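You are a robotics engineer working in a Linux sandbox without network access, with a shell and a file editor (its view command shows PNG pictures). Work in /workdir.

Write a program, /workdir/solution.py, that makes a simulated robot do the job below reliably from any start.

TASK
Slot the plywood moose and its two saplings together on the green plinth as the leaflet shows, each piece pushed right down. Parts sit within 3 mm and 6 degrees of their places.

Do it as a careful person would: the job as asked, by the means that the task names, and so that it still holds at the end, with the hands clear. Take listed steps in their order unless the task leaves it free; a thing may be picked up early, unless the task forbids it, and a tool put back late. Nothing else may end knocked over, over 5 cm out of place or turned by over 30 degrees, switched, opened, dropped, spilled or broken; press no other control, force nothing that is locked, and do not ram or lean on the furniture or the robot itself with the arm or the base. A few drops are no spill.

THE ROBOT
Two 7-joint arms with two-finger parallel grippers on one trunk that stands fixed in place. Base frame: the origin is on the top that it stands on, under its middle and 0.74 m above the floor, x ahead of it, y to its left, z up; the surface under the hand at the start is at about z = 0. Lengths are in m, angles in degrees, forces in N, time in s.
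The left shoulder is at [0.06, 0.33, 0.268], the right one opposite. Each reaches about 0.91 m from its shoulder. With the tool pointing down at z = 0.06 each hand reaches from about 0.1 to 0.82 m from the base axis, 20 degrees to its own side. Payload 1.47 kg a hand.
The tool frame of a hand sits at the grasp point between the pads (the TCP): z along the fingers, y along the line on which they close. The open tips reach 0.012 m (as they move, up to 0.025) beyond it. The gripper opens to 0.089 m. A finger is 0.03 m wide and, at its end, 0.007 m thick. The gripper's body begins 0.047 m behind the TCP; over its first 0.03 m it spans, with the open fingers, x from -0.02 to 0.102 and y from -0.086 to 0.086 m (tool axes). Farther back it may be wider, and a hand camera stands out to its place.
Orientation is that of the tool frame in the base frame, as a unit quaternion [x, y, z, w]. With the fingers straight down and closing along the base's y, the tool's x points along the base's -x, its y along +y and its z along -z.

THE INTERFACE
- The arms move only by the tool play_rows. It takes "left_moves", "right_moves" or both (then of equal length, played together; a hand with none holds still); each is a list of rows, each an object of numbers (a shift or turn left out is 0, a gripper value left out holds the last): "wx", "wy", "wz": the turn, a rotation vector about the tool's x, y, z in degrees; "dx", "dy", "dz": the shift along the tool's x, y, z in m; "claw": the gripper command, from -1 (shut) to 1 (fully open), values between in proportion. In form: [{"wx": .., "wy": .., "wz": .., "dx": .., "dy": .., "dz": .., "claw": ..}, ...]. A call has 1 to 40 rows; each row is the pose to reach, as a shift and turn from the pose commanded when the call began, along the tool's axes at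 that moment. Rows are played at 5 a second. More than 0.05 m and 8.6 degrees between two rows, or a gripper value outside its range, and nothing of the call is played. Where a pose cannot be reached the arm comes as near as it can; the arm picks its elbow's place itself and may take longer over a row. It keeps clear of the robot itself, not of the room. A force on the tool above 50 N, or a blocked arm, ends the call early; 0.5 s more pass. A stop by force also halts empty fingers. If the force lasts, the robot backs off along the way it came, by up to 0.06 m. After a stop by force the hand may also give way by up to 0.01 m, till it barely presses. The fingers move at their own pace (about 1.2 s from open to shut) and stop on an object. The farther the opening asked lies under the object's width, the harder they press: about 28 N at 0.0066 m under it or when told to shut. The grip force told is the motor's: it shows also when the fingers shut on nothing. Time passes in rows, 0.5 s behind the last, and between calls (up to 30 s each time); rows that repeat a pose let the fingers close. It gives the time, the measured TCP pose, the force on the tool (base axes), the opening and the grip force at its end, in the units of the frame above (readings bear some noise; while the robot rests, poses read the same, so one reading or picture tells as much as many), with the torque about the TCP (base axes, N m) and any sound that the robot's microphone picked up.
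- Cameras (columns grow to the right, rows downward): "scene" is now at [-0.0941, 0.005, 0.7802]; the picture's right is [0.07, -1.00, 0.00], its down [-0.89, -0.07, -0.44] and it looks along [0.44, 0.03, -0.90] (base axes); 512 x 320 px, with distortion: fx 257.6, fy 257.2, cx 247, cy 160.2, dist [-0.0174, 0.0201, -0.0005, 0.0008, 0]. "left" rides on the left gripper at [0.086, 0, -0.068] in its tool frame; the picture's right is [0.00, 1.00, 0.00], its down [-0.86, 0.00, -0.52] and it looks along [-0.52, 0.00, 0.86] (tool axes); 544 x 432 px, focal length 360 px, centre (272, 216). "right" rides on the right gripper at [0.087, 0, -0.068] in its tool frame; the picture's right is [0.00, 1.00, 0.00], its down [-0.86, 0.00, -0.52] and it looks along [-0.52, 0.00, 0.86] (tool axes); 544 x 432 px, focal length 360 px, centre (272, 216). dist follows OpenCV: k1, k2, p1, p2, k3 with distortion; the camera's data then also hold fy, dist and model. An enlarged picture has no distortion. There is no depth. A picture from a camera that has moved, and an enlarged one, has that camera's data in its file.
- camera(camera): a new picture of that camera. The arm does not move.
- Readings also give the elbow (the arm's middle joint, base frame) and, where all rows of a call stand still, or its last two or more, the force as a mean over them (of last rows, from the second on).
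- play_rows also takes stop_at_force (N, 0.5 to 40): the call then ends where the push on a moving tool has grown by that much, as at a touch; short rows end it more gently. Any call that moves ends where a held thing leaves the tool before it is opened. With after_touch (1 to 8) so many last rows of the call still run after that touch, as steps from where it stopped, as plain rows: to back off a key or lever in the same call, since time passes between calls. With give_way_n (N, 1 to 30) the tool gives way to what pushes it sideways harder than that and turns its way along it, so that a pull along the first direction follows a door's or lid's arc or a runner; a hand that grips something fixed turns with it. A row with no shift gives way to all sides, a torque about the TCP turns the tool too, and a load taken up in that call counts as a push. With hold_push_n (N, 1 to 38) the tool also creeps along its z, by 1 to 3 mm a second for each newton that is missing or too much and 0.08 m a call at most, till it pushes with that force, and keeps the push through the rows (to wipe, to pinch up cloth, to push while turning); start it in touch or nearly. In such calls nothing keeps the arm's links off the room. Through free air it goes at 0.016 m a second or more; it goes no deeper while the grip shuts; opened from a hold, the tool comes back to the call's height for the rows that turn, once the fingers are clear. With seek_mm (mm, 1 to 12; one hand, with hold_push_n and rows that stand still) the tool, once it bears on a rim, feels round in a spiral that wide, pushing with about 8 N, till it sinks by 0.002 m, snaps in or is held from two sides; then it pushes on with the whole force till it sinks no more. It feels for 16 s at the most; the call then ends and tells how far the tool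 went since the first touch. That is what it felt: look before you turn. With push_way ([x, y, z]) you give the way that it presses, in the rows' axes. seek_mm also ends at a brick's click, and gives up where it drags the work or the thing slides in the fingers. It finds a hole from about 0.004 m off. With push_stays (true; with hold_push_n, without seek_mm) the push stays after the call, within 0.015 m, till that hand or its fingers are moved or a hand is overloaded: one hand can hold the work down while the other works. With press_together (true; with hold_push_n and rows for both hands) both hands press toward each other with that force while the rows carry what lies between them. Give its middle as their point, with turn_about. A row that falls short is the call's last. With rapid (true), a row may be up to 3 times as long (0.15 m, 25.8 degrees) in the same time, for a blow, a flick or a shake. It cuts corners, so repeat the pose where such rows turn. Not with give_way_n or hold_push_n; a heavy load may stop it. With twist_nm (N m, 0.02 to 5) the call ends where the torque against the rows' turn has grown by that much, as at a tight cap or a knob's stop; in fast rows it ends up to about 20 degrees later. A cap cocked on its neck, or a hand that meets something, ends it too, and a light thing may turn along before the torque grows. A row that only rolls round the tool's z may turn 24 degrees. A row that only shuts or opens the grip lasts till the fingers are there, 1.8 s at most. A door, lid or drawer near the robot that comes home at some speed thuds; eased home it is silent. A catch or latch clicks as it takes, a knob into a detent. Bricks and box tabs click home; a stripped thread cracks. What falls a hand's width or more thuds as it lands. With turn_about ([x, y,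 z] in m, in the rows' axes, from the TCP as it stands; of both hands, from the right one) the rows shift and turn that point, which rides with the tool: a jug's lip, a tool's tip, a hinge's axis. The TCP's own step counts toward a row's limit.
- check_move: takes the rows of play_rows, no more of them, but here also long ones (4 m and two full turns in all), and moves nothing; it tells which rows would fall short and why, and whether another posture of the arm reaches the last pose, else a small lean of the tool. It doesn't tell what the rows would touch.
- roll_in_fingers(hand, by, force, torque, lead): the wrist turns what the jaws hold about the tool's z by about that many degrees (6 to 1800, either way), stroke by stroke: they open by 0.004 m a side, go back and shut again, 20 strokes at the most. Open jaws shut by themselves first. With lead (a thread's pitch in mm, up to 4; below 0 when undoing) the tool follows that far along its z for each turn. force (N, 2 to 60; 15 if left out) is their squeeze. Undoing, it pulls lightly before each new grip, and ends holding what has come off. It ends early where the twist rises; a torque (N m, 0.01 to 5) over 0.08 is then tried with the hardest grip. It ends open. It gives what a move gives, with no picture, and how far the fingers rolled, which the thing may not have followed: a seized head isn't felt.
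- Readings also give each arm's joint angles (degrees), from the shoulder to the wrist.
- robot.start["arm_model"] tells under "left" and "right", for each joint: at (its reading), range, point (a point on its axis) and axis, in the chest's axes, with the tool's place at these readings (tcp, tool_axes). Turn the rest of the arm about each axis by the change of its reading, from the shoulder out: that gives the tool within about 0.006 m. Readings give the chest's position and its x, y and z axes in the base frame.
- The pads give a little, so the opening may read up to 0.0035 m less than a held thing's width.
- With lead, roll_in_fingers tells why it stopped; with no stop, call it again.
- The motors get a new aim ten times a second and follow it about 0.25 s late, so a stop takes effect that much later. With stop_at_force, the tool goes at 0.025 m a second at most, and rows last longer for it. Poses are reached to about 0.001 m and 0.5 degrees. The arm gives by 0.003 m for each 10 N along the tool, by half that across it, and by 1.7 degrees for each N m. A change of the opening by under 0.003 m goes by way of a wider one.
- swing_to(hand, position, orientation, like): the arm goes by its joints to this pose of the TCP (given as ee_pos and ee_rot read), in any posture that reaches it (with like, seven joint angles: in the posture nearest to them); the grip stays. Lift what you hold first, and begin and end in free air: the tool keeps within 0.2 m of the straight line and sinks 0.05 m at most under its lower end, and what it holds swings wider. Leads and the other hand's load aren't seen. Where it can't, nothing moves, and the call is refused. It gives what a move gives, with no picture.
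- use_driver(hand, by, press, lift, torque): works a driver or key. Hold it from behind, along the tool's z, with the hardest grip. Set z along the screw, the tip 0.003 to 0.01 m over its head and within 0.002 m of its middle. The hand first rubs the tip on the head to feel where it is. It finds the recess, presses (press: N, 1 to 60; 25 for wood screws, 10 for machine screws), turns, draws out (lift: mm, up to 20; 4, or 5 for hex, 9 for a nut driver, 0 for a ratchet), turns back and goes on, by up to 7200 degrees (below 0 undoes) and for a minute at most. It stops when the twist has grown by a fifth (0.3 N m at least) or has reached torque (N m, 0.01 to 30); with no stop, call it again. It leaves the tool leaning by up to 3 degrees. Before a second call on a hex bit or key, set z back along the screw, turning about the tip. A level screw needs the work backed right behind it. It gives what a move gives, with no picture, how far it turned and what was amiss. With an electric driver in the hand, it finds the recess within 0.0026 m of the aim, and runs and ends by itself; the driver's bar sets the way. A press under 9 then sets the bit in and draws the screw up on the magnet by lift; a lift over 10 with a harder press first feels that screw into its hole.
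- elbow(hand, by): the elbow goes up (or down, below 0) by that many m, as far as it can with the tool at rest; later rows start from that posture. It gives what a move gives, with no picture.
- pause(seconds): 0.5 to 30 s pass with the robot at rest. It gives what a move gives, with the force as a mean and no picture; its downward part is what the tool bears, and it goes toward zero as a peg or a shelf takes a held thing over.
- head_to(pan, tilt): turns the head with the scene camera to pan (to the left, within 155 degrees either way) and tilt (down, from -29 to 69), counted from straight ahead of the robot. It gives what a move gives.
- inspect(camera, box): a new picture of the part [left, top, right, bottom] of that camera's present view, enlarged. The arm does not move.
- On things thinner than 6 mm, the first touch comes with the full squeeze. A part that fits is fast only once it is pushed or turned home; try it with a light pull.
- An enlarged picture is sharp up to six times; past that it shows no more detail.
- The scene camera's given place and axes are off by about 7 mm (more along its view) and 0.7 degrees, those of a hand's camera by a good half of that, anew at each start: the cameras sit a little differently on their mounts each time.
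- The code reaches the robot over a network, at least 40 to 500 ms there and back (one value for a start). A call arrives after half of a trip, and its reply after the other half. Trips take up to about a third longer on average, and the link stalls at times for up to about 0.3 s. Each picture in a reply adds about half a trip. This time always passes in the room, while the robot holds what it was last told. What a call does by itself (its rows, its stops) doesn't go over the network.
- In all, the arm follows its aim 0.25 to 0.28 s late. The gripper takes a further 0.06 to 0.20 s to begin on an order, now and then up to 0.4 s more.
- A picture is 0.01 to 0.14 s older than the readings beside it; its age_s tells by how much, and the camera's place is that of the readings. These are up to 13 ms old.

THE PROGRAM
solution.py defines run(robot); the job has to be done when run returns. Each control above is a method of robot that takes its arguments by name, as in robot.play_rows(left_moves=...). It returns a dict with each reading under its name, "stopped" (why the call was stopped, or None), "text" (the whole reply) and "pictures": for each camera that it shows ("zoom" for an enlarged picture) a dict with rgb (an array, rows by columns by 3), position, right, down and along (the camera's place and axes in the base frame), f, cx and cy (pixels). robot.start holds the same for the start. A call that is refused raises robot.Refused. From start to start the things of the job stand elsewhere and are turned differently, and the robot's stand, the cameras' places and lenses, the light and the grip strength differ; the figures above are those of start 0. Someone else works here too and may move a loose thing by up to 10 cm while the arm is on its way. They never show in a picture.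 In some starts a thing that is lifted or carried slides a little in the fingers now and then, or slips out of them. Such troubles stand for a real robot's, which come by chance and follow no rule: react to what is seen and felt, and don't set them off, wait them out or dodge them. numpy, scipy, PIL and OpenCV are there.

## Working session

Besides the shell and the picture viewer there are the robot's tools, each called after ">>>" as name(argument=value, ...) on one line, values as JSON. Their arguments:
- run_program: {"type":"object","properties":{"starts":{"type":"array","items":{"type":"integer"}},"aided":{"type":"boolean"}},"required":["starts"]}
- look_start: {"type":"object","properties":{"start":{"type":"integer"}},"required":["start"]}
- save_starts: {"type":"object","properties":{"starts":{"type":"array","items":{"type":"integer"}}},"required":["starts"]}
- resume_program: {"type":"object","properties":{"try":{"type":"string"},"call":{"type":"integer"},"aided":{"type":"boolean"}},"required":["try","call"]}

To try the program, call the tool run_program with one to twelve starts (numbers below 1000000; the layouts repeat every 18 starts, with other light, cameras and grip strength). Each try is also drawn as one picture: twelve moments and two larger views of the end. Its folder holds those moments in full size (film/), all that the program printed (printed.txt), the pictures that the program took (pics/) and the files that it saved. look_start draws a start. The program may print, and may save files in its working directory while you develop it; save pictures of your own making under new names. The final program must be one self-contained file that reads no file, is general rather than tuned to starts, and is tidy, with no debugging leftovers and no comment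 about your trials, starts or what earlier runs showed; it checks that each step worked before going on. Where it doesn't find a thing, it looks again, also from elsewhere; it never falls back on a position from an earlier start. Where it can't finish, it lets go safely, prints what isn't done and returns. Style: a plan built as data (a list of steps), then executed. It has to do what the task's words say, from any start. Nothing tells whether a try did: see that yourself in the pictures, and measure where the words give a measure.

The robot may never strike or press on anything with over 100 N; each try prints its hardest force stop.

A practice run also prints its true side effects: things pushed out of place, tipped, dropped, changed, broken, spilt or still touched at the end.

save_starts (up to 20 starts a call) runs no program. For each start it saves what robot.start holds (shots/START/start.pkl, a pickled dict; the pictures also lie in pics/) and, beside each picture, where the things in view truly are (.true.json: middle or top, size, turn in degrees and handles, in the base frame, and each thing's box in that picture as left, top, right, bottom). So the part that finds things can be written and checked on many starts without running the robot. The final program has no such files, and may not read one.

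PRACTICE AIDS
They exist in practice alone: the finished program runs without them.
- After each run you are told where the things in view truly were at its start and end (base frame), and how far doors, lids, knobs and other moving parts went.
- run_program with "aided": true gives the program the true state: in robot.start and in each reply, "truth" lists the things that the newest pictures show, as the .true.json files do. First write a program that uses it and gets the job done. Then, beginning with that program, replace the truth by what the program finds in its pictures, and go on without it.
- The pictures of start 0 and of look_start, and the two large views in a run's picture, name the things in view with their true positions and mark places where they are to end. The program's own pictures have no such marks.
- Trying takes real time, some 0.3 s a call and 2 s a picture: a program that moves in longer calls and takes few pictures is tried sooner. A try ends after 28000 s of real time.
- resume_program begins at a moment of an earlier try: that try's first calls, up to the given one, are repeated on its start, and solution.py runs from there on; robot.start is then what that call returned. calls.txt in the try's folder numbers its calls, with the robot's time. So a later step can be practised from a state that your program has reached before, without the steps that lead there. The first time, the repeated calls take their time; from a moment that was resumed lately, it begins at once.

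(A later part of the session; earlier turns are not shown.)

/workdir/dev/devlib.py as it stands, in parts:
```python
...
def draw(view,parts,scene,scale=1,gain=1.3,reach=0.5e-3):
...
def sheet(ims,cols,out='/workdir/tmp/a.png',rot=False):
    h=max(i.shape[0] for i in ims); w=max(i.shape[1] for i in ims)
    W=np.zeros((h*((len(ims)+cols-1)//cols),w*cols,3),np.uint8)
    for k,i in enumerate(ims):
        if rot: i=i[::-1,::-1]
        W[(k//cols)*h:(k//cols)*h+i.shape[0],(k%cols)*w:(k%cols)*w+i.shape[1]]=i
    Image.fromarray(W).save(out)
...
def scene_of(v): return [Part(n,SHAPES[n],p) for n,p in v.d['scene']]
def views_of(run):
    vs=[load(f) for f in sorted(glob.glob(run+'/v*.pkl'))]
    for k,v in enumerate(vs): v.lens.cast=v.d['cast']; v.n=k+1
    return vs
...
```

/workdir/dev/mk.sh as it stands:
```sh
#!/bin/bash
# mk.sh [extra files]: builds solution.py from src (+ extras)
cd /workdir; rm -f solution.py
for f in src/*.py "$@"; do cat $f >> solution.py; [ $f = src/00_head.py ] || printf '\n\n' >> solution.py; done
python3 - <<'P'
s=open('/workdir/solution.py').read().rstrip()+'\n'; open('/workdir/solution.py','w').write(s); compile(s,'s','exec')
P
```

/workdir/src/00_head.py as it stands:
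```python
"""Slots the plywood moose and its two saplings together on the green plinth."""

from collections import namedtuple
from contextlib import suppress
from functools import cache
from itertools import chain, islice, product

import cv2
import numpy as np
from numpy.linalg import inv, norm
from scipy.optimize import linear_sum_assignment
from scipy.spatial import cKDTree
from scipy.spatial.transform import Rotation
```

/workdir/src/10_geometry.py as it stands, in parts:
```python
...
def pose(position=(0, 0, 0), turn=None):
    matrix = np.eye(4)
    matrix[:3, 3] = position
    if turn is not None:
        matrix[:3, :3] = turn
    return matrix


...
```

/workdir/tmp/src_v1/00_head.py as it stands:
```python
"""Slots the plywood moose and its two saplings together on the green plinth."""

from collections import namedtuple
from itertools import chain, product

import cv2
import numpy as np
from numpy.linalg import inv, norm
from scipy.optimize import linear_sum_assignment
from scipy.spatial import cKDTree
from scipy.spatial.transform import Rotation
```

```bash
cd /workdir; sed -n 231,440p src/80_build.py; cat dev/dbg.py dev/drop.py dev/setup.py dev/devlib.py
```

```text
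    def meet(self, giver, grip):
        """Brings a held piece to where the other hand can take it with a grip, and that hand up before it."""
        rig, taker = self.rig, self.rig.other(giver)
        places = meeting_poses(giver.grip, grip, giver.side)
        giving = [[place @ inv(giver.grip.pose) @ pose((0, 0, -back)) for back in (0, 0.08)] for place in places]
        taking = [[place @ inv(grip.pose) @ pose((0, 0, -back)) for back in (0.1, 0)] for place in places]
        postures = Room(rig, taker).postures(taking)
        chosen = rig.travel(giver, giving, least_costs(postures, len(places))).route
        taker.set_gap(min(grip.width + 14 * MM, WIDEST))
        rig.travel(taker, [taking[chosen]], may_clear=False, meeting=True)

    def hand_over(self, job, giver):
        """Passes a piece to the other hand in mid-air."""
        rig, piece, taker = self.rig, job.piece, self.rig.other(giver)
        for grip in job.passings(giver)[:8]:
            with suppress(NoWay):
                self.meet(giver, grip)
                break
        else:
            raise Stuck(f"the {piece.name} cannot be passed to the other hand")
        self.regard(giver, [rig.picture(arm, piece.corners) for arm in (giver, taker)], spread(4, 6), piece.pose)
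        if not can_share(piece.shape, giver.grip, grip, margin=0.3 * MM):
            raise Trouble(f"the {piece.name} sits otherwise in the fingers than planned")
        tool = piece.pose @ inv(grip.pose)
        taker.glide(tool @ pose((0, 0, -0.05)), pace=0.015, rest=2)
        taker.exit = [-0.1 * tool[:3, 2]]
        self.regard(giver, [rig.picture(arm, piece.corners) for arm in (giver, taker)], spread(2.5, 3), piece.pose)
        self.grasp(taker, piece, grip, piece.pose @ inv(grip.pose), taker.gap)
        taker.held, taker.grip, taker.exit, giver.exit = piece, grip, [], [-0.08 * giver.aim[:3, 2]]
        giver.let_go(min(giver.grip.width + 10 * MM, WIDEST))
        giver.back_out()

    def watch(self, job, arm, seat, planned):
        """Takes the free hand to where it sees the held piece's face go into its slot; gives the hands that look on."""
        shape, hovering = job.piece.shape, shifted(seat, (job.step.depth + 4) * MM * UP)
        points = moved(hovering, shape.spaced(60) * (1, 0, 1))
        blockers = self.scout.group(self.plinth) + arm.solids(hovering @ inv(arm.grip.pose))
        headings = yaw_of(seat) + np.array([side + aside for aside in (20, -20, 0, 40, -40, 55, -55) for side in (90, -90)])
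        distance = 0.2 + (shape.high[0] - shape.low[0]) / 3
        try:
            self.rig.aim_camera(self.rig.other(arm), hovering[:3, 3] + 0.006 * UP, distance + np.array([0, 0.08, 0.18]), headings,
                                (35, 22, 50), lambda eye: 6 * hidden_share(eye, points, blockers), planned=planned, may_clear=False)
        except NoWay:
            return [arm]
        return [arm, self.rig.other(arm)]

    def measure(self, job, arm, grip, eyes):
        """Looks at the held piece and at the plinth, and brings both up to date."""
        piece = job.piece
        around = np.vstack([piece.corners, moved(job.seats[0], piece.shape.corners * (1.3, 8, 1))])
        views = [self.rig.picture(each, around) for each in eyes]
        if not self.scout.confirm(self.plinth, views):
            raise Moved(self.plinth)
        self.regard(arm, views, IN_FINGERS, arm.tool @ grip.pose @ nudge(step_between(grip.pose, arm.grip.pose) * SLIDING))

    def place(self, job, arm):
        """Takes the held piece over its slot, lowers it in, pushes it right down and lets go."""
        step, piece, grip = job.step, job.piece, arm.grip
        routes, costs = job.ways_in([grip])
        posture = self.rig.travel(arm, routes, costs)
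        eyes = self.watch(job, arm, job.seats[posture.route], [posture.angles])

        def raised(millimetres):
            return shifted(job.seats[posture.route], millimetres * MM * UP) @ inv(arm.grip.pose)

        def height():
            return (piece.pose[2, 3] - job.seats[0][2, 3]) / MM

        self.measure(job, arm, grip, eyes)
        top = routes[posture.route][0][2, 3]
        arm.exit = [(top - raised(step.depth)[2, 3]) * UP]
        arm.glide(raised(step.depth + 12), rest=0)
        arm.glide(raised(step.depth + 4), pace=0.002, rest=3)
        self.measure(job, arm, grip, eyes)
        arm.exit.insert(0, step.depth * MM * UP)
        arm.play([raised(step.depth + 3 - k) for k in range(10)] + [raised(step.depth - 6)], stop_at_force=4)
        if height() > step.depth - 3:
            arm.play([arm.aim] * 5, hold_push_n=10, seek_mm=3, push_way=(-arm.aim[2, :3]).tolist())
        if height() > step.depth - 1.5:
            raise Trouble(f"the {piece.name} did not go into its slot")
        goal = shifted(arm.aim, -(height() + 0.7) * MM * UP)
        for _ in range(3):
            arm.glide(goal, pace=0.002, rest=3, stop_at_force=max(4, step.push + 2))
            if step.push:
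                arm.play([arm.aim] * 6, hold_push_n=step.push, push_way=(-arm.aim[2, :3]).tolist())
            self.measure(job, arm, grip, eyes)
            if height() < 0.8 and gap_between(job.nearest_seat, piece.pose)[1] < 3:
                break
            goal = raised(-0.7)
        else:
            raise Trouble(f"the {piece.name} did not go right down")
        arm.exit = [0.03 * UP, max(0, top - arm.aim[2, 3] - 0.03) * UP]
        arm.let_go(grip.width + RELEASE_SLACK)
        piece.support = self.plinth
        arm.back_out()
        views = [self.rig.picture(each, self.scout.extent(self.plinth)) for each in eyes]
        self.scout.confirm(self.plinth, views)
        self.check(job, views)

    def check(self, job, views):
        """Makes sure from views that a piece sits in its seat."""
        piece = job.piece
        if not best_fit([piece], [piece.pose, job.nearest_seat], views, self.scene, spread(1.5, 1.5)) or not job.is_seated:
            self.scout.lose(piece)
            raise Trouble(f"the {piece.name} is not seen in its seat")
        piece.pose = job.nearest_seat

    def set_down(self, job, arm):
        """Lowers the held piece onto a free part of the table and lets go."""
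        piece, taken = job.piece, cKDTree(np.vstack([CAMERA_POST] + [part.corners for part in job.others])[:, :2])
        places, costs = [], []
        for x, y, yaw in product((0.2, 0.28, 0.36), np.arange(-0.36, 0.37, 0.06), range(0, 360, 90)):
            place = upright(x, y, 0, yaw) @ pose(turn=TOOL_DOWN) @ arm.grip.pose
            corners = moved(place, piece.shape.corners)
            places.append(shifted(place, -min(corners[:, 2].min(), -tip_reach(arm.gap) - MM) * UP))
            costs.append(5 * tightness(taken.query(corners[:, :2])[0].min() / 3 - 0.015))
        routes = [job.route(place, arm.grip) for place in places]
        high, close, at = routes[self.rig.travel(arm, routes, costs).route]
        arm.exit = [0.05 * UP, high[:3, 3] - close[:3, 3]]
        arm.glide(close, rest=0)
        arm.glide(at, pace=0.004, stop_at_force=4)
        arm.let_go(min(arm.grip.width + 14 * MM, WIDEST))
        self.scout.lose(piece)
        arm.back_out()

    def advance(self, job):
        """Does the next thing that brings a piece nearer to its seat."""
        piece, arm = job.piece, self.rig.holder()
        if self.scout.strayed:
            self.scout.relocate()
        elif piece not in self.scene:
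            self.scout.find_loose(piece)
            piece.support = self.plinth if job.is_seated else None
        elif arm is None:
            self.fetch(job)
        elif arm.grip.on_top and job.placing_costs([arm.grip])[arm][0] < np.inf:
            self.place(job, arm)
        else:
            self.hand_over(job, arm)

    def carry_out(self, job):
        """Gets a piece into its seat, whatever goes wrong on the way."""
        troubles = 0
        for _ in range(4 * ATTEMPTS):
            try:
                self.rig.back_off()
                if job.piece.support is self.plinth:
                    return
                self.advance(job)
            except Trouble as trouble:
                troubles += 1
                print(f"{job.step.piece}: {trouble}")
                if isinstance(trouble, Moved):
                    self.scout.strayed = trouble.base
                if isinstance(trouble, Stuck) and self.rig.holder():
                    with suppress(Trouble):
                        self.set_down(job, self.rig.holder())
                if troubles == ATTEMPTS:
                    break
        raise Trouble(f"the {job.step.piece} could not be put in its place")

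    def prepare(self):
        """Finds the kit and settles which way the moose will face."""
        for _ in range(3):
            try:
                self.rig.back_off()
                self.scout.find_kit()
                return self.choose_heading()
            except Trouble as trouble:
                print(trouble)
        raise Trouble("the kit was not found")

    def review(self):
        """Looks at the finished moose from all round, and sees to any piece that has left its seat."""
        around = self.scout.extent(self.plinth)
        views = self.scout.look_round(around.mean(axis=0), (0.34, 0.42), (30, 45, 60), around, yaw_of(self.plinth.pose) + 45)
        if not self.scout.confirm(self.plinth, views):
            return
        for job in self.jobs:
            with suppress(Trouble):
                self.check(job, views)
        for job in self.jobs:
            self.carry_out(job)

    def withdraw(self):
        """Puts down whatever is still held and takes both hands away."""
        for job in self.jobs:
            with suppress(Trouble):
                self.rig.back_off()
                if self.rig.holder() and self.rig.holder().held is job.piece:
                    self.set_down(job, self.rig.holder())
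        for arm in self.rig.arms.values():
            with suppress(Trouble):
                self.rig.park(arm)


def run(robot):
    builder = Builder(robot)
    try:
        builder.prepare()
        for job in builder.jobs:
            builder.carry_out(job)
        builder.review()
    except Trouble as trouble:
        print(f"Stopped: {trouble}.")
    builder.withdraw()
    undone = [job.step.piece for job in builder.jobs if job.piece.support is not builder.plinth]
    print(f"Not in place: {', '.join(undone)}." if undone else "All pieces are in place.")

# ---- dev helpers
import pickle, time, os
np.set_printoptions(precision=3, suppress=True, linewidth=200)
_LOG=open('log.txt','w',buffering=1); _n=[0,0]; _T0=time.time(); _RIG=[None]
_print=print
def note(*a): _print(*a,file=_LOG)
def mmdeg(s): return np.r_[s[:3]*1000,np.degrees(s[3:])].round(1)
_call=Rig.call
def _logged_call(self,control,**k):
    _RIG[0]=self; _n[1]+=1; was={n:a.angles for n,a in self.arms.items()}
    try: r=_call(self,control,**k)
    except Trouble as e: note(f'  [{_n[1]}] RAISED',control,e); raise
    if control=='swing_to':
        a=self.arms[k['hand']]; note(f"  [{_n[1]}] t={r['t']:.0f}/{time.time()-_T0:.0f} swing {k['hand']}",np.array(k['position']),a.angles.round(),'off',np.abs(a.angles-k['like']).max().round(),r['stopped'] or '')
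    elif r.get('stopped') and 'as much as was asked' not in r['stopped'] and 'it sank' not in r['stopped']: note(f'  [{_n[1]}] stopped',control,r['stopped'])
    if control=='play_rows':
        for a in self.arms.values():
            if abs(a.angles[2]-was[a.name][2])>8: note(f'  [{_n[1]}] ELBOW',a.name,was[a.name].round(),a.angles.round())
    import re
    m=re.search(r'[^\n]*(sound|thud|click)[^\n]*',r['text'])
    if m: note(f'  [{_n[1]}] SOUND',m.group(0)[:200])
    return r
Rig.call=_logged_call
_picture=Rig.picture
def _kept(self,arm,around=None):
    v=_picture(self,arm,around); _n[0]+=1; v.n=_n[0]
    pic=dict(position=v.stated[:3,3],right=v.stated[:3,0],down=v.stated[:3,1],along=v.stated[:3,2],f=v.focal,cx=v.centre[0]+.5,cy=v.centre[1]+.5,rgb=v.rgb.astype(np.uint8))
    pickle.dump(dict(pic=pic,corr=v.lens.correction,cast=v.lens.cast,arm=arm.name,call=_n[1],tool=arm.tool,blockers=[b.pose for b in v.blockers[-10:]],links=[b.pose for b in v.blockers[:-10]],scene=[(p.name,p.pose) for p in self.scene]),open(f'v{_n[0]:03d}.pkl','wb'))
    return v
Rig.picture=_kept
_best_fit=best_fit
def best_fit(parts,starts,views,scene,doubt,reaches=FINE,floor=0.25):
    o=parts[0].pose; r=_best_fit(parts,starts,views,scene,doubt,reaches,floor)
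    if parts[0].name!='trial' and (r or floor<=0.3 and len(starts)>0): note(f'  [{_n[1]}] fit',parts[0].name,len(parts),'v',[v.n for v in views],f'{r:.2f}',mmdeg(step_between(o,parts[0].pose)) if r else f'({likeness(parts,views,scene):.2f})')
    return r
_ident=Scout.identify
def _identify(self,stand,missing,views):
    r=_ident(self,stand,missing,views); note('  identify',[(p.name,round(float(s),2)) for s,p,_ in r]); return r
Scout.identify=_identify
_cal=Scout.calibrate
def _calibrate(self):
    r=_cal(self); note('  calibrate',r,[(mmdeg(step_between(np.eye(4),a.lens.correction)),a.lens.cast) for a in self.rig.arms.values()],self.plinth.pose[:3,3],yaw_of(self.plinth.pose)); return r
Scout.calibrate=_calibrate


_B=[None]
def keep(b):
    parts=[b.plinth]+b.scout.stands+b.scout.pieces
    d=dict(call=_n[1],parts=[(p.name,p.pose,parts.index(p.support) if p.support else None,p in b.scene) for p in parts],width=b.rig.width,front=b.rig.front,
      arms={n:(a.lens.correction,a.lens.cast,a.aim,parts.index(a.held) if a.held else None,tuple(a.grip) if a.grip else None) for n,a in b.rig.arms.items()},
      reply={k:v for k,v in b.rig.reply.items() if k not in('pictures','truth')},
      start={k:v for k,v in b.rig.robot.start.items() if k in('arm_model','chest position')})
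    pickle.dump(d,open(f'state{_n[1]:03d}.pkl','wb'))
def _wrap(cls,name,before=None,after=None):
    f=getattr(cls,name)
    def g(self,*a,**k):
        if before: before(self,*a,**k)
        r=f(self,*a,**k)
        if after: after(self,r,*a,**k)
        return r
    setattr(cls,name,g)
def _off(job): return mmdeg(step_between(job.nearest_seat,job.piece.pose))
def _gdesc(g): return f'w{g.width*1000:.0f} c{g.cost:.1f} top={g.on_top} tips={(inv(g.pose)@pose((0,0,tip_reach(g.width))))[:3,3]*1000} z={g.pose[2,:3].round(2)}'
def _stage(n): return lambda b,job,*a,**k:(note(f'{n} {job.step.piece} [{_n[1]}] t={b.rig.reply["t"]:.0f}'),keep(b))
for _m in ('fetch','place','hand_over','set_down'): _wrap(Builder,_m,_stage(_m.upper()))
_wrap(Builder,'review',lambda b:(note('REVIEW'),keep(b)))
_wrap(Scout,'find_loose',lambda s,p:(note('FIND',p.name,_n[1]),keep(_B[0])),lambda s,r,p:note('  found',moved(p.pose,(p.shape.low+p.shape.high)[[0,0,1]]*(0.5,0,0.5)),'normal',p.pose[:3,1],[(t.get('name'),t.get('middle')) for t in _TR[0] if p.name[:3] in str(t.get('name'))]))
_wrap(Scout,'relocate',lambda s:note('RELOCATE',s.strayed.name))
_wrap(Builder,'__init__',None,lambda b,r,*a:_B.__setitem__(0,b))
_wrap(Builder,'measure',None,lambda b,r,job,arm,grip,eyes:note('  measured',len(eyes),'slide',mmdeg(step_between(grip.pose,arm.grip.pose)),'seat',_off(job),'F',arm.reading('contact_force')))
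_wrap(Builder,'grasp',lambda b,arm,p,g,tool,gap:note('  grasp',arm.name,_gdesc(g),'toolz',tool[:3,2].round(2),'open',round(gap*1000)),lambda b,r,arm,p,g,tool,gap:note('  gap',arm.gap*1000,mmdeg(step_between(tool,arm.tool)),arm.reading('contact_force')))
_chk=Builder.check
def _check(self,job,views):
    p=job.piece; o=p.pose; _best_fit([p],[p.pose,job.nearest_seat],views,self.scene,spread(1.5,1.5)); note('  CHECK',job.step.piece,_off(job)); p.pose=o
    _chk(self,job,views)
Builder.check=_check
_pl=Arm.play
def _play(self,goals,gap=None,**o):
    r=_pl(self,goals,gap,**o)
    if o and self.held and _B[0]:
        job=next(j for j in _B[0].jobs if j.piece is self.held)
        if gap_between(job.nearest_seat,job.piece.pose)[0]<0.08: note('    ',list(o)[:2],(r or '')[:25],_off(job),self.reading('contact_force'))
    return r
Arm.play=_play
_TR=[[]]
_wrap(Rig,'call',None,lambda s,r,*a,**k:r.get('truth') and _TR.__setitem__(0,r['truth']))
def print(*a): _print(*a); note('PRINT',_n[1],*a)

_run=run
def run(robot):
    try: _run(robot)
    except Exception as e:
        import traceback; note(traceback.format_exc()); _print('CRASH',repr(e))
# ---- practice only: lets pieces fall, to exercise the recovery
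_dice=np.random.default_rng(int(abs(time.time()*1000))%100000); _dropped={}
DROP_SHARE=float('0.5')
def _maybe_drop(b,job,arm,where):
    plan=_dropped.setdefault(job,_dice.choice(['none','lift','mid','seat'],p=[1-DROP_SHARE]+[DROP_SHARE/3]*3))
    if plan==where:
        _dropped[job]='done'; note('TESTDROP',job.step.piece,where,job.piece.pose[:3,3])
        if where=='mid':
            d=(job.seats[0][:3,3]-arm.tool[:3,3])*(1,1,0); d*=min(_dice.uniform(.2,.8),0.1/norm(d))
            arm.glide(shifted(arm.aim,d+0.05*UP))
        arm.play([shifted(arm.aim,k*np.r_[_dice.normal(size=2)*0.0,0]) for k in range(2)],gap=min(arm.gap+0.012,WIDEST))
        arm.set_gap(0); b.rig.call('pause',seconds=1)
_pc=Builder.place
def _place(self,job,arm):
    _maybe_drop(self,job,arm,'lift'); _maybe_drop(self,job,arm,'mid'); _pc(self,job,arm)
Builder.place=_place
_wrap(Builder,'watch',lambda b,job,arm,*a:(_dropped.get(job)=='seat' and arm.glide(shifted(arm.aim,np.r_[_dice.normal(size=2)*0.015,0])),_maybe_drop(b,job,arm,'seat')))
import sys,time; sys.path.insert(0,'/workdir/dev')
from devlib import *
from mock import Mock
def setup(s,robot=None):
    b=Builder(robot or Mock(s)); G=truth_groups(s)
    b.plinth.pose=G['plinth'][0].pose; b.scene.append(b.plinth)
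    for k in ('rackL','rackR','holder'):
        st=G[k][0]; b.scout.stands.append(st)
        for q in G[k][1:]:
            p=next(p for p in b.scout.pieces if p.name==q.name and not p.support); p.pose,p.support=q.pose,st
        b.scene.extend(b.scout.group(st)); b.scout.widen_room(st)
    return b
import devlib
def blind():
    devlib.best_fit=lambda *a,**k: 0.7
    devlib.note=lambda *a: None
    devlib.keep=lambda *a: None
_setup=setup
def setup(s):
    m=Mock(s); b=_setup(s,m); m.rig=b.rig; return b
BL=[]
_w=Builder.watch
def _watch(self,job,*a):
    r=_w(self,job,*a)
    if len(r)<2: BL.append(job.step.piece)
    return r
Builder.watch=_watch
_g=Builder.grasp
def _grasp(self,arm,piece,grip,*a):
    self.rig.robot.width=grip.width; _g(self,arm,piece,grip,*a)
Builder.grasp=_grasp
def restore(run,call):
    d=pickle.load(open(f'/workdir/runs/{run}/state{call:03d}.pkl','rb')); m=Mock(0); m.start.update(d['start']); m.start.update(d['reply']); m.state=dict(m.start)
    b=Builder(m); m.rig=b.rig; ns=len(d['parts'])-12
    b.scout.stands=[Part(n,SHAPES[n],p) for n,p,_,_ in d['parts'][1:1+ns]]
    parts=[b.plinth]+b.scout.stands+b.scout.pieces
    for q,(n,p,s,i) in zip(parts,d['parts']):
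        q.pose,q.support=p,None if s is None else parts[s]
        if i: b.scene.append(q)
    b.rig.width,b.rig.front=d['width'],d['front']
    for n,(c,cast,aim,h,g) in d['arms'].items():
        a=b.rig.arms[n]; a.lens.correction,a.lens.cast,a.aim,a.held,a.grip=c,cast,aim,None if h is None else parts[h],Grip(*g) if g else None
    return b
import glob,sys,pickle,os
from PIL import Image
for f in sorted(glob.glob('/workdir/src/*.py')): exec(compile(open(f).read(),f,'exec'))
np.set_printoptions(precision=3,suppress=True,linewidth=160)
def draw(view,parts,scene,scale=1,gain=1.3,reach=0.5e-3):
    im=np.clip(255*(view.rgb/255)**(1/gain),0,255).astype(np.uint8)
    im=cv2.resize(im,None,fx=scale,fy=scale,interpolation=cv2.INTER_CUBIC)
    p,t=visible_edges(view,parts,scene)
    if len(p)>4:
        n,o,w=match_edges(view,p,t,reach); px,_=view.project(p); ppm=pixels_per_metre(view,p)
        for q,oo,ww in zip(px,o,w):
            ok=ww>0.2 and abs(oo)<max(0.8,0.3e-3*ppm)
            c=((q+0.5)*scale-0.5).round().astype(int)
            im[max(c[1],0):c[1]+1+(scale>1),max(c[0],0):c[0]+1+(scale>1)]=(0,255,255) if ok else (255,0,255)
    return im
def sheet(ims,cols,out='/workdir/tmp/a.png',rot=False):
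    h=max(i.shape[0] for i in ims); w=max(i.shape[1] for i in ims)
    W=np.zeros((h*((len(ims)+cols-1)//cols),w*cols,3),np.uint8)
    for k,i in enumerate(ims):
        if rot: i=i[::-1,::-1]
        W[(k//cols)*h:(k//cols)*h+i.shape[0],(k%cols)*w:(k%cols)*w+i.shape[1]]=i
    Image.fromarray(W).save(out)
def load(path,lens=None):
    d=pickle.load(open(path,'rb'))
    if lens is None:
        lens=Lens(); lens.correction=d.get('corr',np.eye(4))
    v=View(d['pic'],d['pic']['position'],lens); v.d=d
    shapes=[PAD,PAD,FINGER_BACK,FINGER_BACK]+[PAD,PAD,FINGER_BACK,FINGER_BACK,GRIPPER_BODY,CAMERA_HOUSING]
    if len(d['blockers'])==10: v.blockers=[Part('hand',s,p) for s,p in zip(shapes,d['blockers'])]
    v.blockers+=[Part('arm',LINK_BLOCK,p) for p in d.get('links',[])]
    return v
def bright(v,g=1.3): return np.clip(255*(v.rgb/255)**(1/g),0,255).astype(np.uint8)
def mmdeg(s): return np.r_[s[:3]*1000,np.degrees(s[3:])].round(2)
ORDER={'rackL':['leg','belly rib','shoulder rib','leg','belly rib'],'rackR':['sapling','scarf','sapling','muzzle','antlers']}
def truth_groups(s):
    from layouts import layout
    L,th=layout(s%18); G={}
    G['plinth']=[Part('plinth',PLINTH,upright(*L['plinth'][:2],0,L['plinth'][2]))]
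    for r in ORDER:
        T=upright(*L[r][:2],0,L[r][2]); G[r]=[Part('rack',RACK,T)]
        for u,n in zip(RACK_SLOTS,ORDER[r]):
            G[r].append(Part(n,PIECES[n],T@pose((u*MM-(n=='leg')*.0005,0,.012),turn('y',5*(n=='leg'))@turn('z',90))))
    T=upright(*L['body'][:2],0,L['body'][2])
    G['holder']=[Part('holder',BODY_HOLDER,T@pose((-.0262,0,0))),Part('body',PIECES['body'],T@pose((-.0465,0,.012)))]
    return G
SHAPES=dict(PIECES,plinth=PLINTH,rack=RACK,holder=BODY_HOLDER)
def scene_of(v): return [Part(n,SHAPES[n],p) for n,p in v.d['scene']]
def views_of(run):
    vs=[load(f) for f in sorted(glob.glob(run+'/v*.pkl'))]
    for k,v in enumerate(vs): v.lens.cast=v.d['cast']; v.n=k+1
    return vs
def face_map(v,part,scale=6,margin=8,side=None):
    """the view rectified onto the part's camera-facing face, with the outline drawn"""
    sh=part.shape; lo,hi=sh.low/MM-margin,sh.high/MM+margin
    y=np.sign(moved(inv(part.pose),v.camera[:3,3])[1])*sh.half
    X,Z=np.meshgrid(np.arange(lo[0],hi[0],1/scale),np.arange(hi[1],lo[1],-1/scale))
    px,_=v.project(moved(part.pose,np.dstack([X*MM,X*0+y,Z*MM])))
    im=cv2.remap(np.clip(255*(v.rgb/255)**(1/1.6),0,255).astype(np.uint8),px.astype(np.float32),None,cv2.INTER_CUBIC)
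    for x,z in sh.rim/MM: cv2.circle(im,(int(round((x-lo[0])*scale)),int(round((hi[1]-z)*scale))),1,(0,255,255),-1)
    return im
```

```bash
cd /workdir; dev/mk.sh; ls runs/018_start6 | grep -v '^v[0-9]' | head -60; cat runs/018_start6/printed.txt | head -40; sed -n 1,400p runs/018_start6/log.txt | cut -c1-200 | awk 'NR>=60 && NR<=170'
```

```text
calls.txt
film
film.png
log.txt
pics
printed.txt
solution.py
state049.pkl
state060.pkl
state084.pkl
state093.pkl
state103.pkl
state106.pkl
state117.pkl
state124.pkl
state154.pkl
state163.pkl
state175.pkl
state195.pkl
state204.pkl
state225.pkl
state237.pkl
state264.pkl
state273.pkl
state292.pkl
state301.pkl
state305.pkl
state329.pkl
state339.pkl
state351.pkl
state370.pkl
state380.pkl
state399.pkl
state408.pkl
state427.pkl
state437.pkl
state442.pkl
state468.pkl
state479.pkl
state482.pkl
state519.pkl
sapling: the sapling slipped out of the fingers
sapling: the fingers met something on their way to the sapling
sapling: the left arm was stopped on its way: stopped (left hand): the arm was blocked; the commanded pose is now the measured one
sapling: the fingers met something on their way to the sapling
sapling: the sapling cannot be passed to the other hand
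leg: the leg slipped out of the fingers
leg: the leg slipped out of the fingers
belly rib: the belly rib slipped out of the fingers
belly rib: the fingers missed the belly rib
belly rib: the belly rib is not where it was
belly rib: no hand can take the belly rib
belly rib: no hand can take the belly rib
belly rib: no hand can take the belly rib
belly rib: no hand can take the belly rib
belly rib: no hand can take the belly rib
belly rib: no hand can take the belly rib
belly rib: no hand can take the belly rib
Stopped: the belly rib could not be put in its place.
Not in place: belly rib, shoulder rib, scarf, muzzle, antlers.
  grasp right w24 c4.2 top=False tips=[-0.    -3.33  11.937] z=[-0.    0.94  0.34] toolz [-0.14 -0.31 -0.94] open 38
  gap 23.8 [ 0.4 -0.6 -0.  -0.   0.  -0.1] [ 0.1 -1.   0.8]
HAND_OVER sapling [93] t=174
  [94] t=178/209 swing right [0.3  0.   0.32] [ -2.  -9.  19. 137.  76.  96.  49.] off 1.0 
  [96] t=182/213 swing left [0.248 0.089 0.445] [  -1.  -61.   19.  130.   38.   86. -133.] off 4.0 
  [98] fit sapling 1 v [29, 30] 0.35 [ 0.4 -1.  -1.  -0.5 -0.8 -0.3]
  [101] fit sapling 1 v [31, 32] 0.31 [ 0.5 -0.4 -0.7 -0.1 -0.5  0.2]
  [101] fit sapling 1 v [31, 32] 0.54 [   0.3   47.8   73.5    0.7  -51.5 -172.1]
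  grasp left w6 c0.0 top=True tips=[ 0.  0. 39.] z=[-0. -0. -1.] toolz [ 0.47 -0.76 -0.44] open 20
  [102] stopped play_rows stopped in row 22 (left hand): the arm was blocked (upper arm on something outside); the commanded pose is now the measured one
  [102] ELBOW left [  -0.  -62.   25.  137.   42.   78. -134.] [  82.  -89.   -8.  167.  -46.   58. -176.]
PRINT 102 sapling: the fingers met something on their way to the sapling
  [103] stopped play_rows stopped in row 3 (left hand): the arm was blocked (upper arm on something outside); the commanded pose is now the measured one
HAND_OVER sapling [103] t=200
  [104] t=202/241 swing right [0.24 0.   0.27] [ -0.  -5.  19. 154.  87. 101.  63.] off 1.0 
  [106] t=204/243 swing left [0.341 0.472 0.333] [  85.  -90.   -7.  163.  -46.   64. -174.] off 112.0 stopped (left hand): the arm was blocked; the commanded pose is now the measured one
PRINT 106 sapling: the left arm was stopped on its way: stopped (left hand): the arm was blocked; the commanded pose is now the measured one
HAND_OVER sapling [106] t=204
  [107] t=206/245 swing right [0.24 0.   0.27] [ -0.  -5.  19. 154.  87. 100.  63.] off 1.0 
  [109] t=210/249 swing left [0.204 0.249 0.294] [-10. -66.   9. 151.  21. 102. -63.] off 1.0 
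  [110] t=212/252 swing left [0.207 0.22  0.409] [-48. -63.  -0. 144.  50. 129.  19.] off 0.0 
  [112] fit sapling 1 v [33, 34] 0.00 (0.28)
  [112] fit sapling 1 v [33, 34] 0.29 [-0.8 -0.  -5.4  0.  -1.3  0.1]
  [112] fit sapling 1 v [33, 34] 0.47 [ -7.6   0.3 -51.9  -2.7   3.1  -0.8]
  [113] ELBOW left [-48. -63.  -0. 144.  50. 129.  19.] [-46. -81.  15. 156.  66. 125.  26.]
  [115] fit sapling 1 v [35, 36] 0.29 [ 0.8  0.1 -1.4  0.   0.5 -0.4]
  [115] fit sapling 1 v [35, 36] 0.53 [ -10.9   18.2   15.9 -146.9  -61.5  -73.1]
  grasp left w6 c0.0 top=True tips=[ 0.  0. 39.] z=[-0. -0. -1.] toolz [ 0.21  0.97 -0.12] open 20
  [116] ELBOW left [-46. -81.  15. 156.  66. 125.  26.] [  9.  29.  59.  87.  -2. 130.  36.]
PRINT 116 sapling: the fingers met something on their way to the sapling
HAND_OVER sapling [117] t=240
PRINT 117 sapling: the sapling cannot be passed to the other hand
SET_DOWN sapling [117] t=240
  [118] RAISED swing_to swing_to was refused: it found no way there; nothing moved
  [119] t=249/306 swing right [ 0.36 -0.36  0.18] [ -24.  -32.   17.  153.   11.   58. -105.] off 3.0 
FIND sapling 124
  [125] t=261/315 swing right [ 0.257 -0.336  0.339] [   0.  -53.   -2.  139.   -0.   97. -156.] off 3.0 
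  [128] t=267/321 swing right [ 0.464 -0.336  0.339] [-24. -18.  18. 117.   7.  78. -32.] off 2.0 
  [131] t=270/325 swing right [ 0.36  -0.27   0.339] [-17. -36.  18. 129.  14.  86. -93.] off 3.0 
  [133] fit sapling 1 v [37, 38, 39] 0.00 (0.04)
  [134] t=283/339 swing right [ 0.256 -0.248  0.339] [-16. -55.  21. 136.  16.  99. 153.] off 2.0 
  [137] t=286/342 swing right [ 0.36  -0.315  0.339] [-23. -37.  20. 129.   9.  86.  82.] off 1.0 
  [140] t=290/346 swing right [ 0.475 -0.2    0.339] [ -4. -12.  19. 111.   3.  77.  14.] off 1.0 
  [143] t=294/350 swing right [ 0.36  -0.156  0.357] [ -7. -33.  19. 126.  26.  84. -83.] off 1.0 
  [145] fit sapling 1 v [40, 41, 42, 43] 0.41 [   0.9 -137.2    3.3   -2.1  105.8 -138.9]
  [146] t=308/366 swing right [ 0.341 -0.364  0.15 ] [-47. -34.  40. 154.  22.  62. 155.] off 1.0 
  [149] t=315/372 swing right [ 0.385 -0.364  0.15 ] [-66. -49.  58. 154.  49.  61. -44.] off 4.0 
  [152] t=318/376 swing right [ 0.363 -0.342  0.15 ] [ -47.  -34.   40.  154.   32.   59. -121.] off 0.0 
  [154] fit sapling 1 v [44, 45, 46] 0.88 [ 0.7  0.6 -0.7  0.9 -0.4 -1.6]
  found [ 0.363 -0.367  0.011] normal [ 0.035 -0.28  -0.959] [('fir sapling', None), ('fir sapling', None)]
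FETCH sapling [154] t=320
  [156] t=332/393 swing right [ 0.361 -0.346  0.158] [-11. -30.  18. 158.  -9.  52. -85.] off 2.0 
  [157] fit sapling 1 v [47] 0.74 [ 0.1  0.2  0.3 -0.6 -0.1 -0. ]
  [159] fit sapling 1 v [48] 0.70 [-0.2  0.  -0.2  0.3 -0.1 -0.6]
  grasp right w42 c2.4 top=False tips=[-0.     1.8   15.842] z=[0. 1. 0.] toolz [ 0.02 -0.28 -0.96] open 56
  gap 42.3 [ 0.3 -0.3 -0.3  0.1  0.   0.1] [-0.3  0.1  0. ]
HAND_OVER sapling [163] t=345
  [164] t=350/408 swing right [ 0.24 -0.    0.27] [  3. -10.  20. 142.  68.  93.  76.] off 0.0 
  [166] t=353/412 swing left [0.261 0.094 0.384] [-10. -42.  19. 130.  47. 101.  44.] off 2.0 
  [168] fit sapling 1 v [49, 50] 0.66 [ 0.4 -0.8 -1.1 -0.2 -0.1 -0.4]
  [171] fit sapling 1 v [51, 52] 0.68 [ 0.   0.2  0.2  0.1  0.3 -0.6]
  grasp left w6 c0.0 top=True tips=[ 0.  0. 39.] z=[-0. -0. -1.] toolz [-0.24 -0.53 -0.81] open 19
  gap 6.1000000000000005 [-0.4  0.1  0.1  0.   0.1 -0.1] [ 0.   0.1 -0.5]
PLACE sapling [175] t=364
  [176] t=366/432 swing left [0.209 0.136 0.21 ] [  1. -63.  40. 155.  35.  83.  30.] off 0.0 
  [177] t=368/435 swing right [ 0.35  -0.077  0.177] [  2.  -7.  20. 138.  43.  66.  54.] off 0.0 
  [180] fit plinth 1 v [53, 54] 0.75 [ 0.2 -0.1 -0.1  0.  -0.  -0.1]
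  [180] fit sapling 1 v [53, 54] 0.49 [-0.9 -0.   1.   0.   0.  -0. ]
  measured 2 slide [-0.9 -0.   1.   0.   0.  -0. ] seat [ -1.   -0.3 137.2  -0.    0.1   0.1] F [ 0.2  0.  -0.6]
  [181] ELBOW left [  1. -63.  40. 155.  36.  83.  30.] [  2. -55.  58. 167.  51.  62.  28.]
  [184] fit plinth 1 v [55, 56] 0.85 [-0.5  0.4 -0.  -0.   0.1  0.2]
  [184] fit sapling 1 v [55, 56] 0.63 [-0.  -0.1 -0.1 -0.  -0.2 -0. ]
  measured 2 slide [-0.9 -0.1  0.9 -0.  -0.2 -0. ] seat [ 0.6 -0.7 16.  -0.  -0.2 -0.1] F [ 0.4  0.  -0.2]
     ['stop_at_force'] stopped in row 7 (left ha [ 0.6  0.  12.2 -0.  -0.2 -0.1] [-0.3  0.1  1. ]
     ['hold_push_n', 'seek_mm'] stopped in row 5 (left ha [ 0.2  0.4 -0.2  0.5  0.3 -0.2] [1.3 0.2 1.5]
     ['stop_at_force']  [ 0.3  0.2 -0.2  0.5  0.2 -0.2] [-0.6  0.2  0.6]
     ['hold_push_n', 'push_way']  [ 0.3 -0.  -0.3  0.6  0.3 -0.2] [-0.9  0.8  3.3]
  [190] fit plinth 1 v [57, 58] 0.88 [ 0.2 -0.7  0.3  0.  -0.   0. ]
  [190] fit sapling 1 v [57, 58] 0.63 [ 0.2 -0.1  0.3  0.  -0.3  0. ]
  measured 2 slide [-0.8 -0.2  1.2  0.  -0.5 -0. ] seat [ 0.3  0.6 -0.3  0.7  0.  -0.3] F [-0.9  0.8  3.3]
  [193] ELBOW left [  9. -48.  50. 167.  43.  57.  34.] [  7. -58.  36. 156.  30.  79.  35.]
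  [195] fit plinth 2 v [59, 60] 0.68 [ 0.2  0.5 -0.3  0.1 -0.1 -0.3]
  CHECK sapling [-0.1  0.4 -0.3  0.2  0.1 -0.4]
  [195] fit sapling 1 v [59, 60] 0.66 [-0.4 -0.1 -0.1 -0.5  0.1 -0.1]
FETCH sapling [195] t=392
  [197] t=396/476 swing right [ 0.294 -0.112  0.194] [ -0. -36.  39. 148.  24.  64.  60.] off 1.0 
  [198] fit rack 5 v [61] 0.68 [-0.7 -0.2  0.2  0.  -0.   0. ]
  [198] fit sapling 1 v [61] 0.62 [-0.  -0.4  0.   0.3 -0.   0.3]
  [198] fit sapling 1 v [61] 0.73 [ 0.   0.5  0.   0.5 -0.  -0.3]
  [200] fit rack 5 v [62] 0.55 [ 0.3 -0.3 -0.2 -0.  -0.   0. ]
  [200] fit sapling 1 v [62] 0.74 [-0.3  0.1  0.1 -0.4  0.1 -0.1]
  grasp right w6 c0.0 top=True tips=[ 0.  0. 39.] z=[-0. -0. -1.] toolz [ 0.  0. -1.] open 21
  gap 5.7 [-0.1  0.   0.1 -0.1  0.  -0.2] [-0.5  1.1 -0.5]
PLACE sapling [204] t=409
  [205] t=412/493 swing left [0.229 0.471 0.42 ] [-40. -45.   0. 122.   0. 104. -70.] off 1.0 
  [206] t=414/497 swing right [0.198 0.045 0.194] [ 48. -12.  21. 135.   5.  56.  52.] off 1.0 
  [207] RAISED swing_to swing_to was refused: it found no way there; nothing moved
  [208] t=418/503 swing left [0.222 0.26  0.231] [-10. -67.   1. 164.  23.  90.  72.] off 1.0 
  [211] fit plinth 2 v [63, 64] 0.76 [ 0.1  0.4  0.7 -0.1  0.2 -0. ]
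  [211] fit sapling 1 v [63, 64] 0.53 [ 0.6 -0.3  1.3  0.1 -0.6  0.1]
  measured 2 slide [ 0.6 -0.3  1.3  0.1 -0.6  0.1] seat [  0.9  -0.4 121.   -0.2  -0.3   0. ] F [-0.6  0.2 -0.6]
  [215] fit plinth 2 v [65, 66] 0.81 [ 0.   0.   0.1 -0.   0.  -0.2]
  [215] fit sapling 1 v [65, 66] 0.66 [ 0.1  0.1 -0.6 -0.   0.5 -0.1]
  measured 2 slide [ 0.6 -0.2  0.8  0.1 -0.1 -0. ] seat [-0.1  0.3 15.2  0.1  0.3  0. ] F [-0.6 -0.1 -0.1]
     ['stop_at_force']  [ 0.2  0.1  6.3  0.  -0.1  0. ] [ 0.1 -0.1 -0.4]
     ['stop_at_force'] stopped in row 6 (right h [ 0.1 -0.3  0.   0.  -0.1  0. ] [-0.4 -0.2  0.6]
     ['hold_push_n', 'push_way']  [-0.1 -0.4 -0.1  0.2 -0.1  0. ] [-0.7 -0.5  3. ]
  [220] fit plinth 2 v [67, 68] 0.77 [-0.4 -0.4 -0.4 -0.  -0.  -0.4]
  [220] fit sapling 1 v [67, 68] 0.60 [-0.   0.1  0.1 -0.1 -1.   0. ]
  measured 2 slide [ 0.6 -0.   0.9 -0.  -1.   0. ] seat [-0.8 -0.6  0.5  0.1 -1.1  0.4] F [-0.7 -0.5  3. ]
  [225] fit plinth 3 v [69, 70] 0.64 [0.2 0.2 0.2 0.1 0.  0.5]
```

```bash
cd /workdir; cat > tmp/t1.py <<'E'
import sys; sys.path.insert(0,'/workdir/dev')
from devlib import *
vs=views_of('runs/018_start6')
ims=[]
for n in (29,30,31,32,33,34,35,36):
    v=vs[n-1]; sc=scene_of(v); ps=[p for p in sc if p.name=='sapling' and p.pose[2,3]>0.1]
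    ims.append(draw(v,ps,sc))
sheet(ims,4)
E
python3 tmp/t1.py
```

```text
(no output)
```

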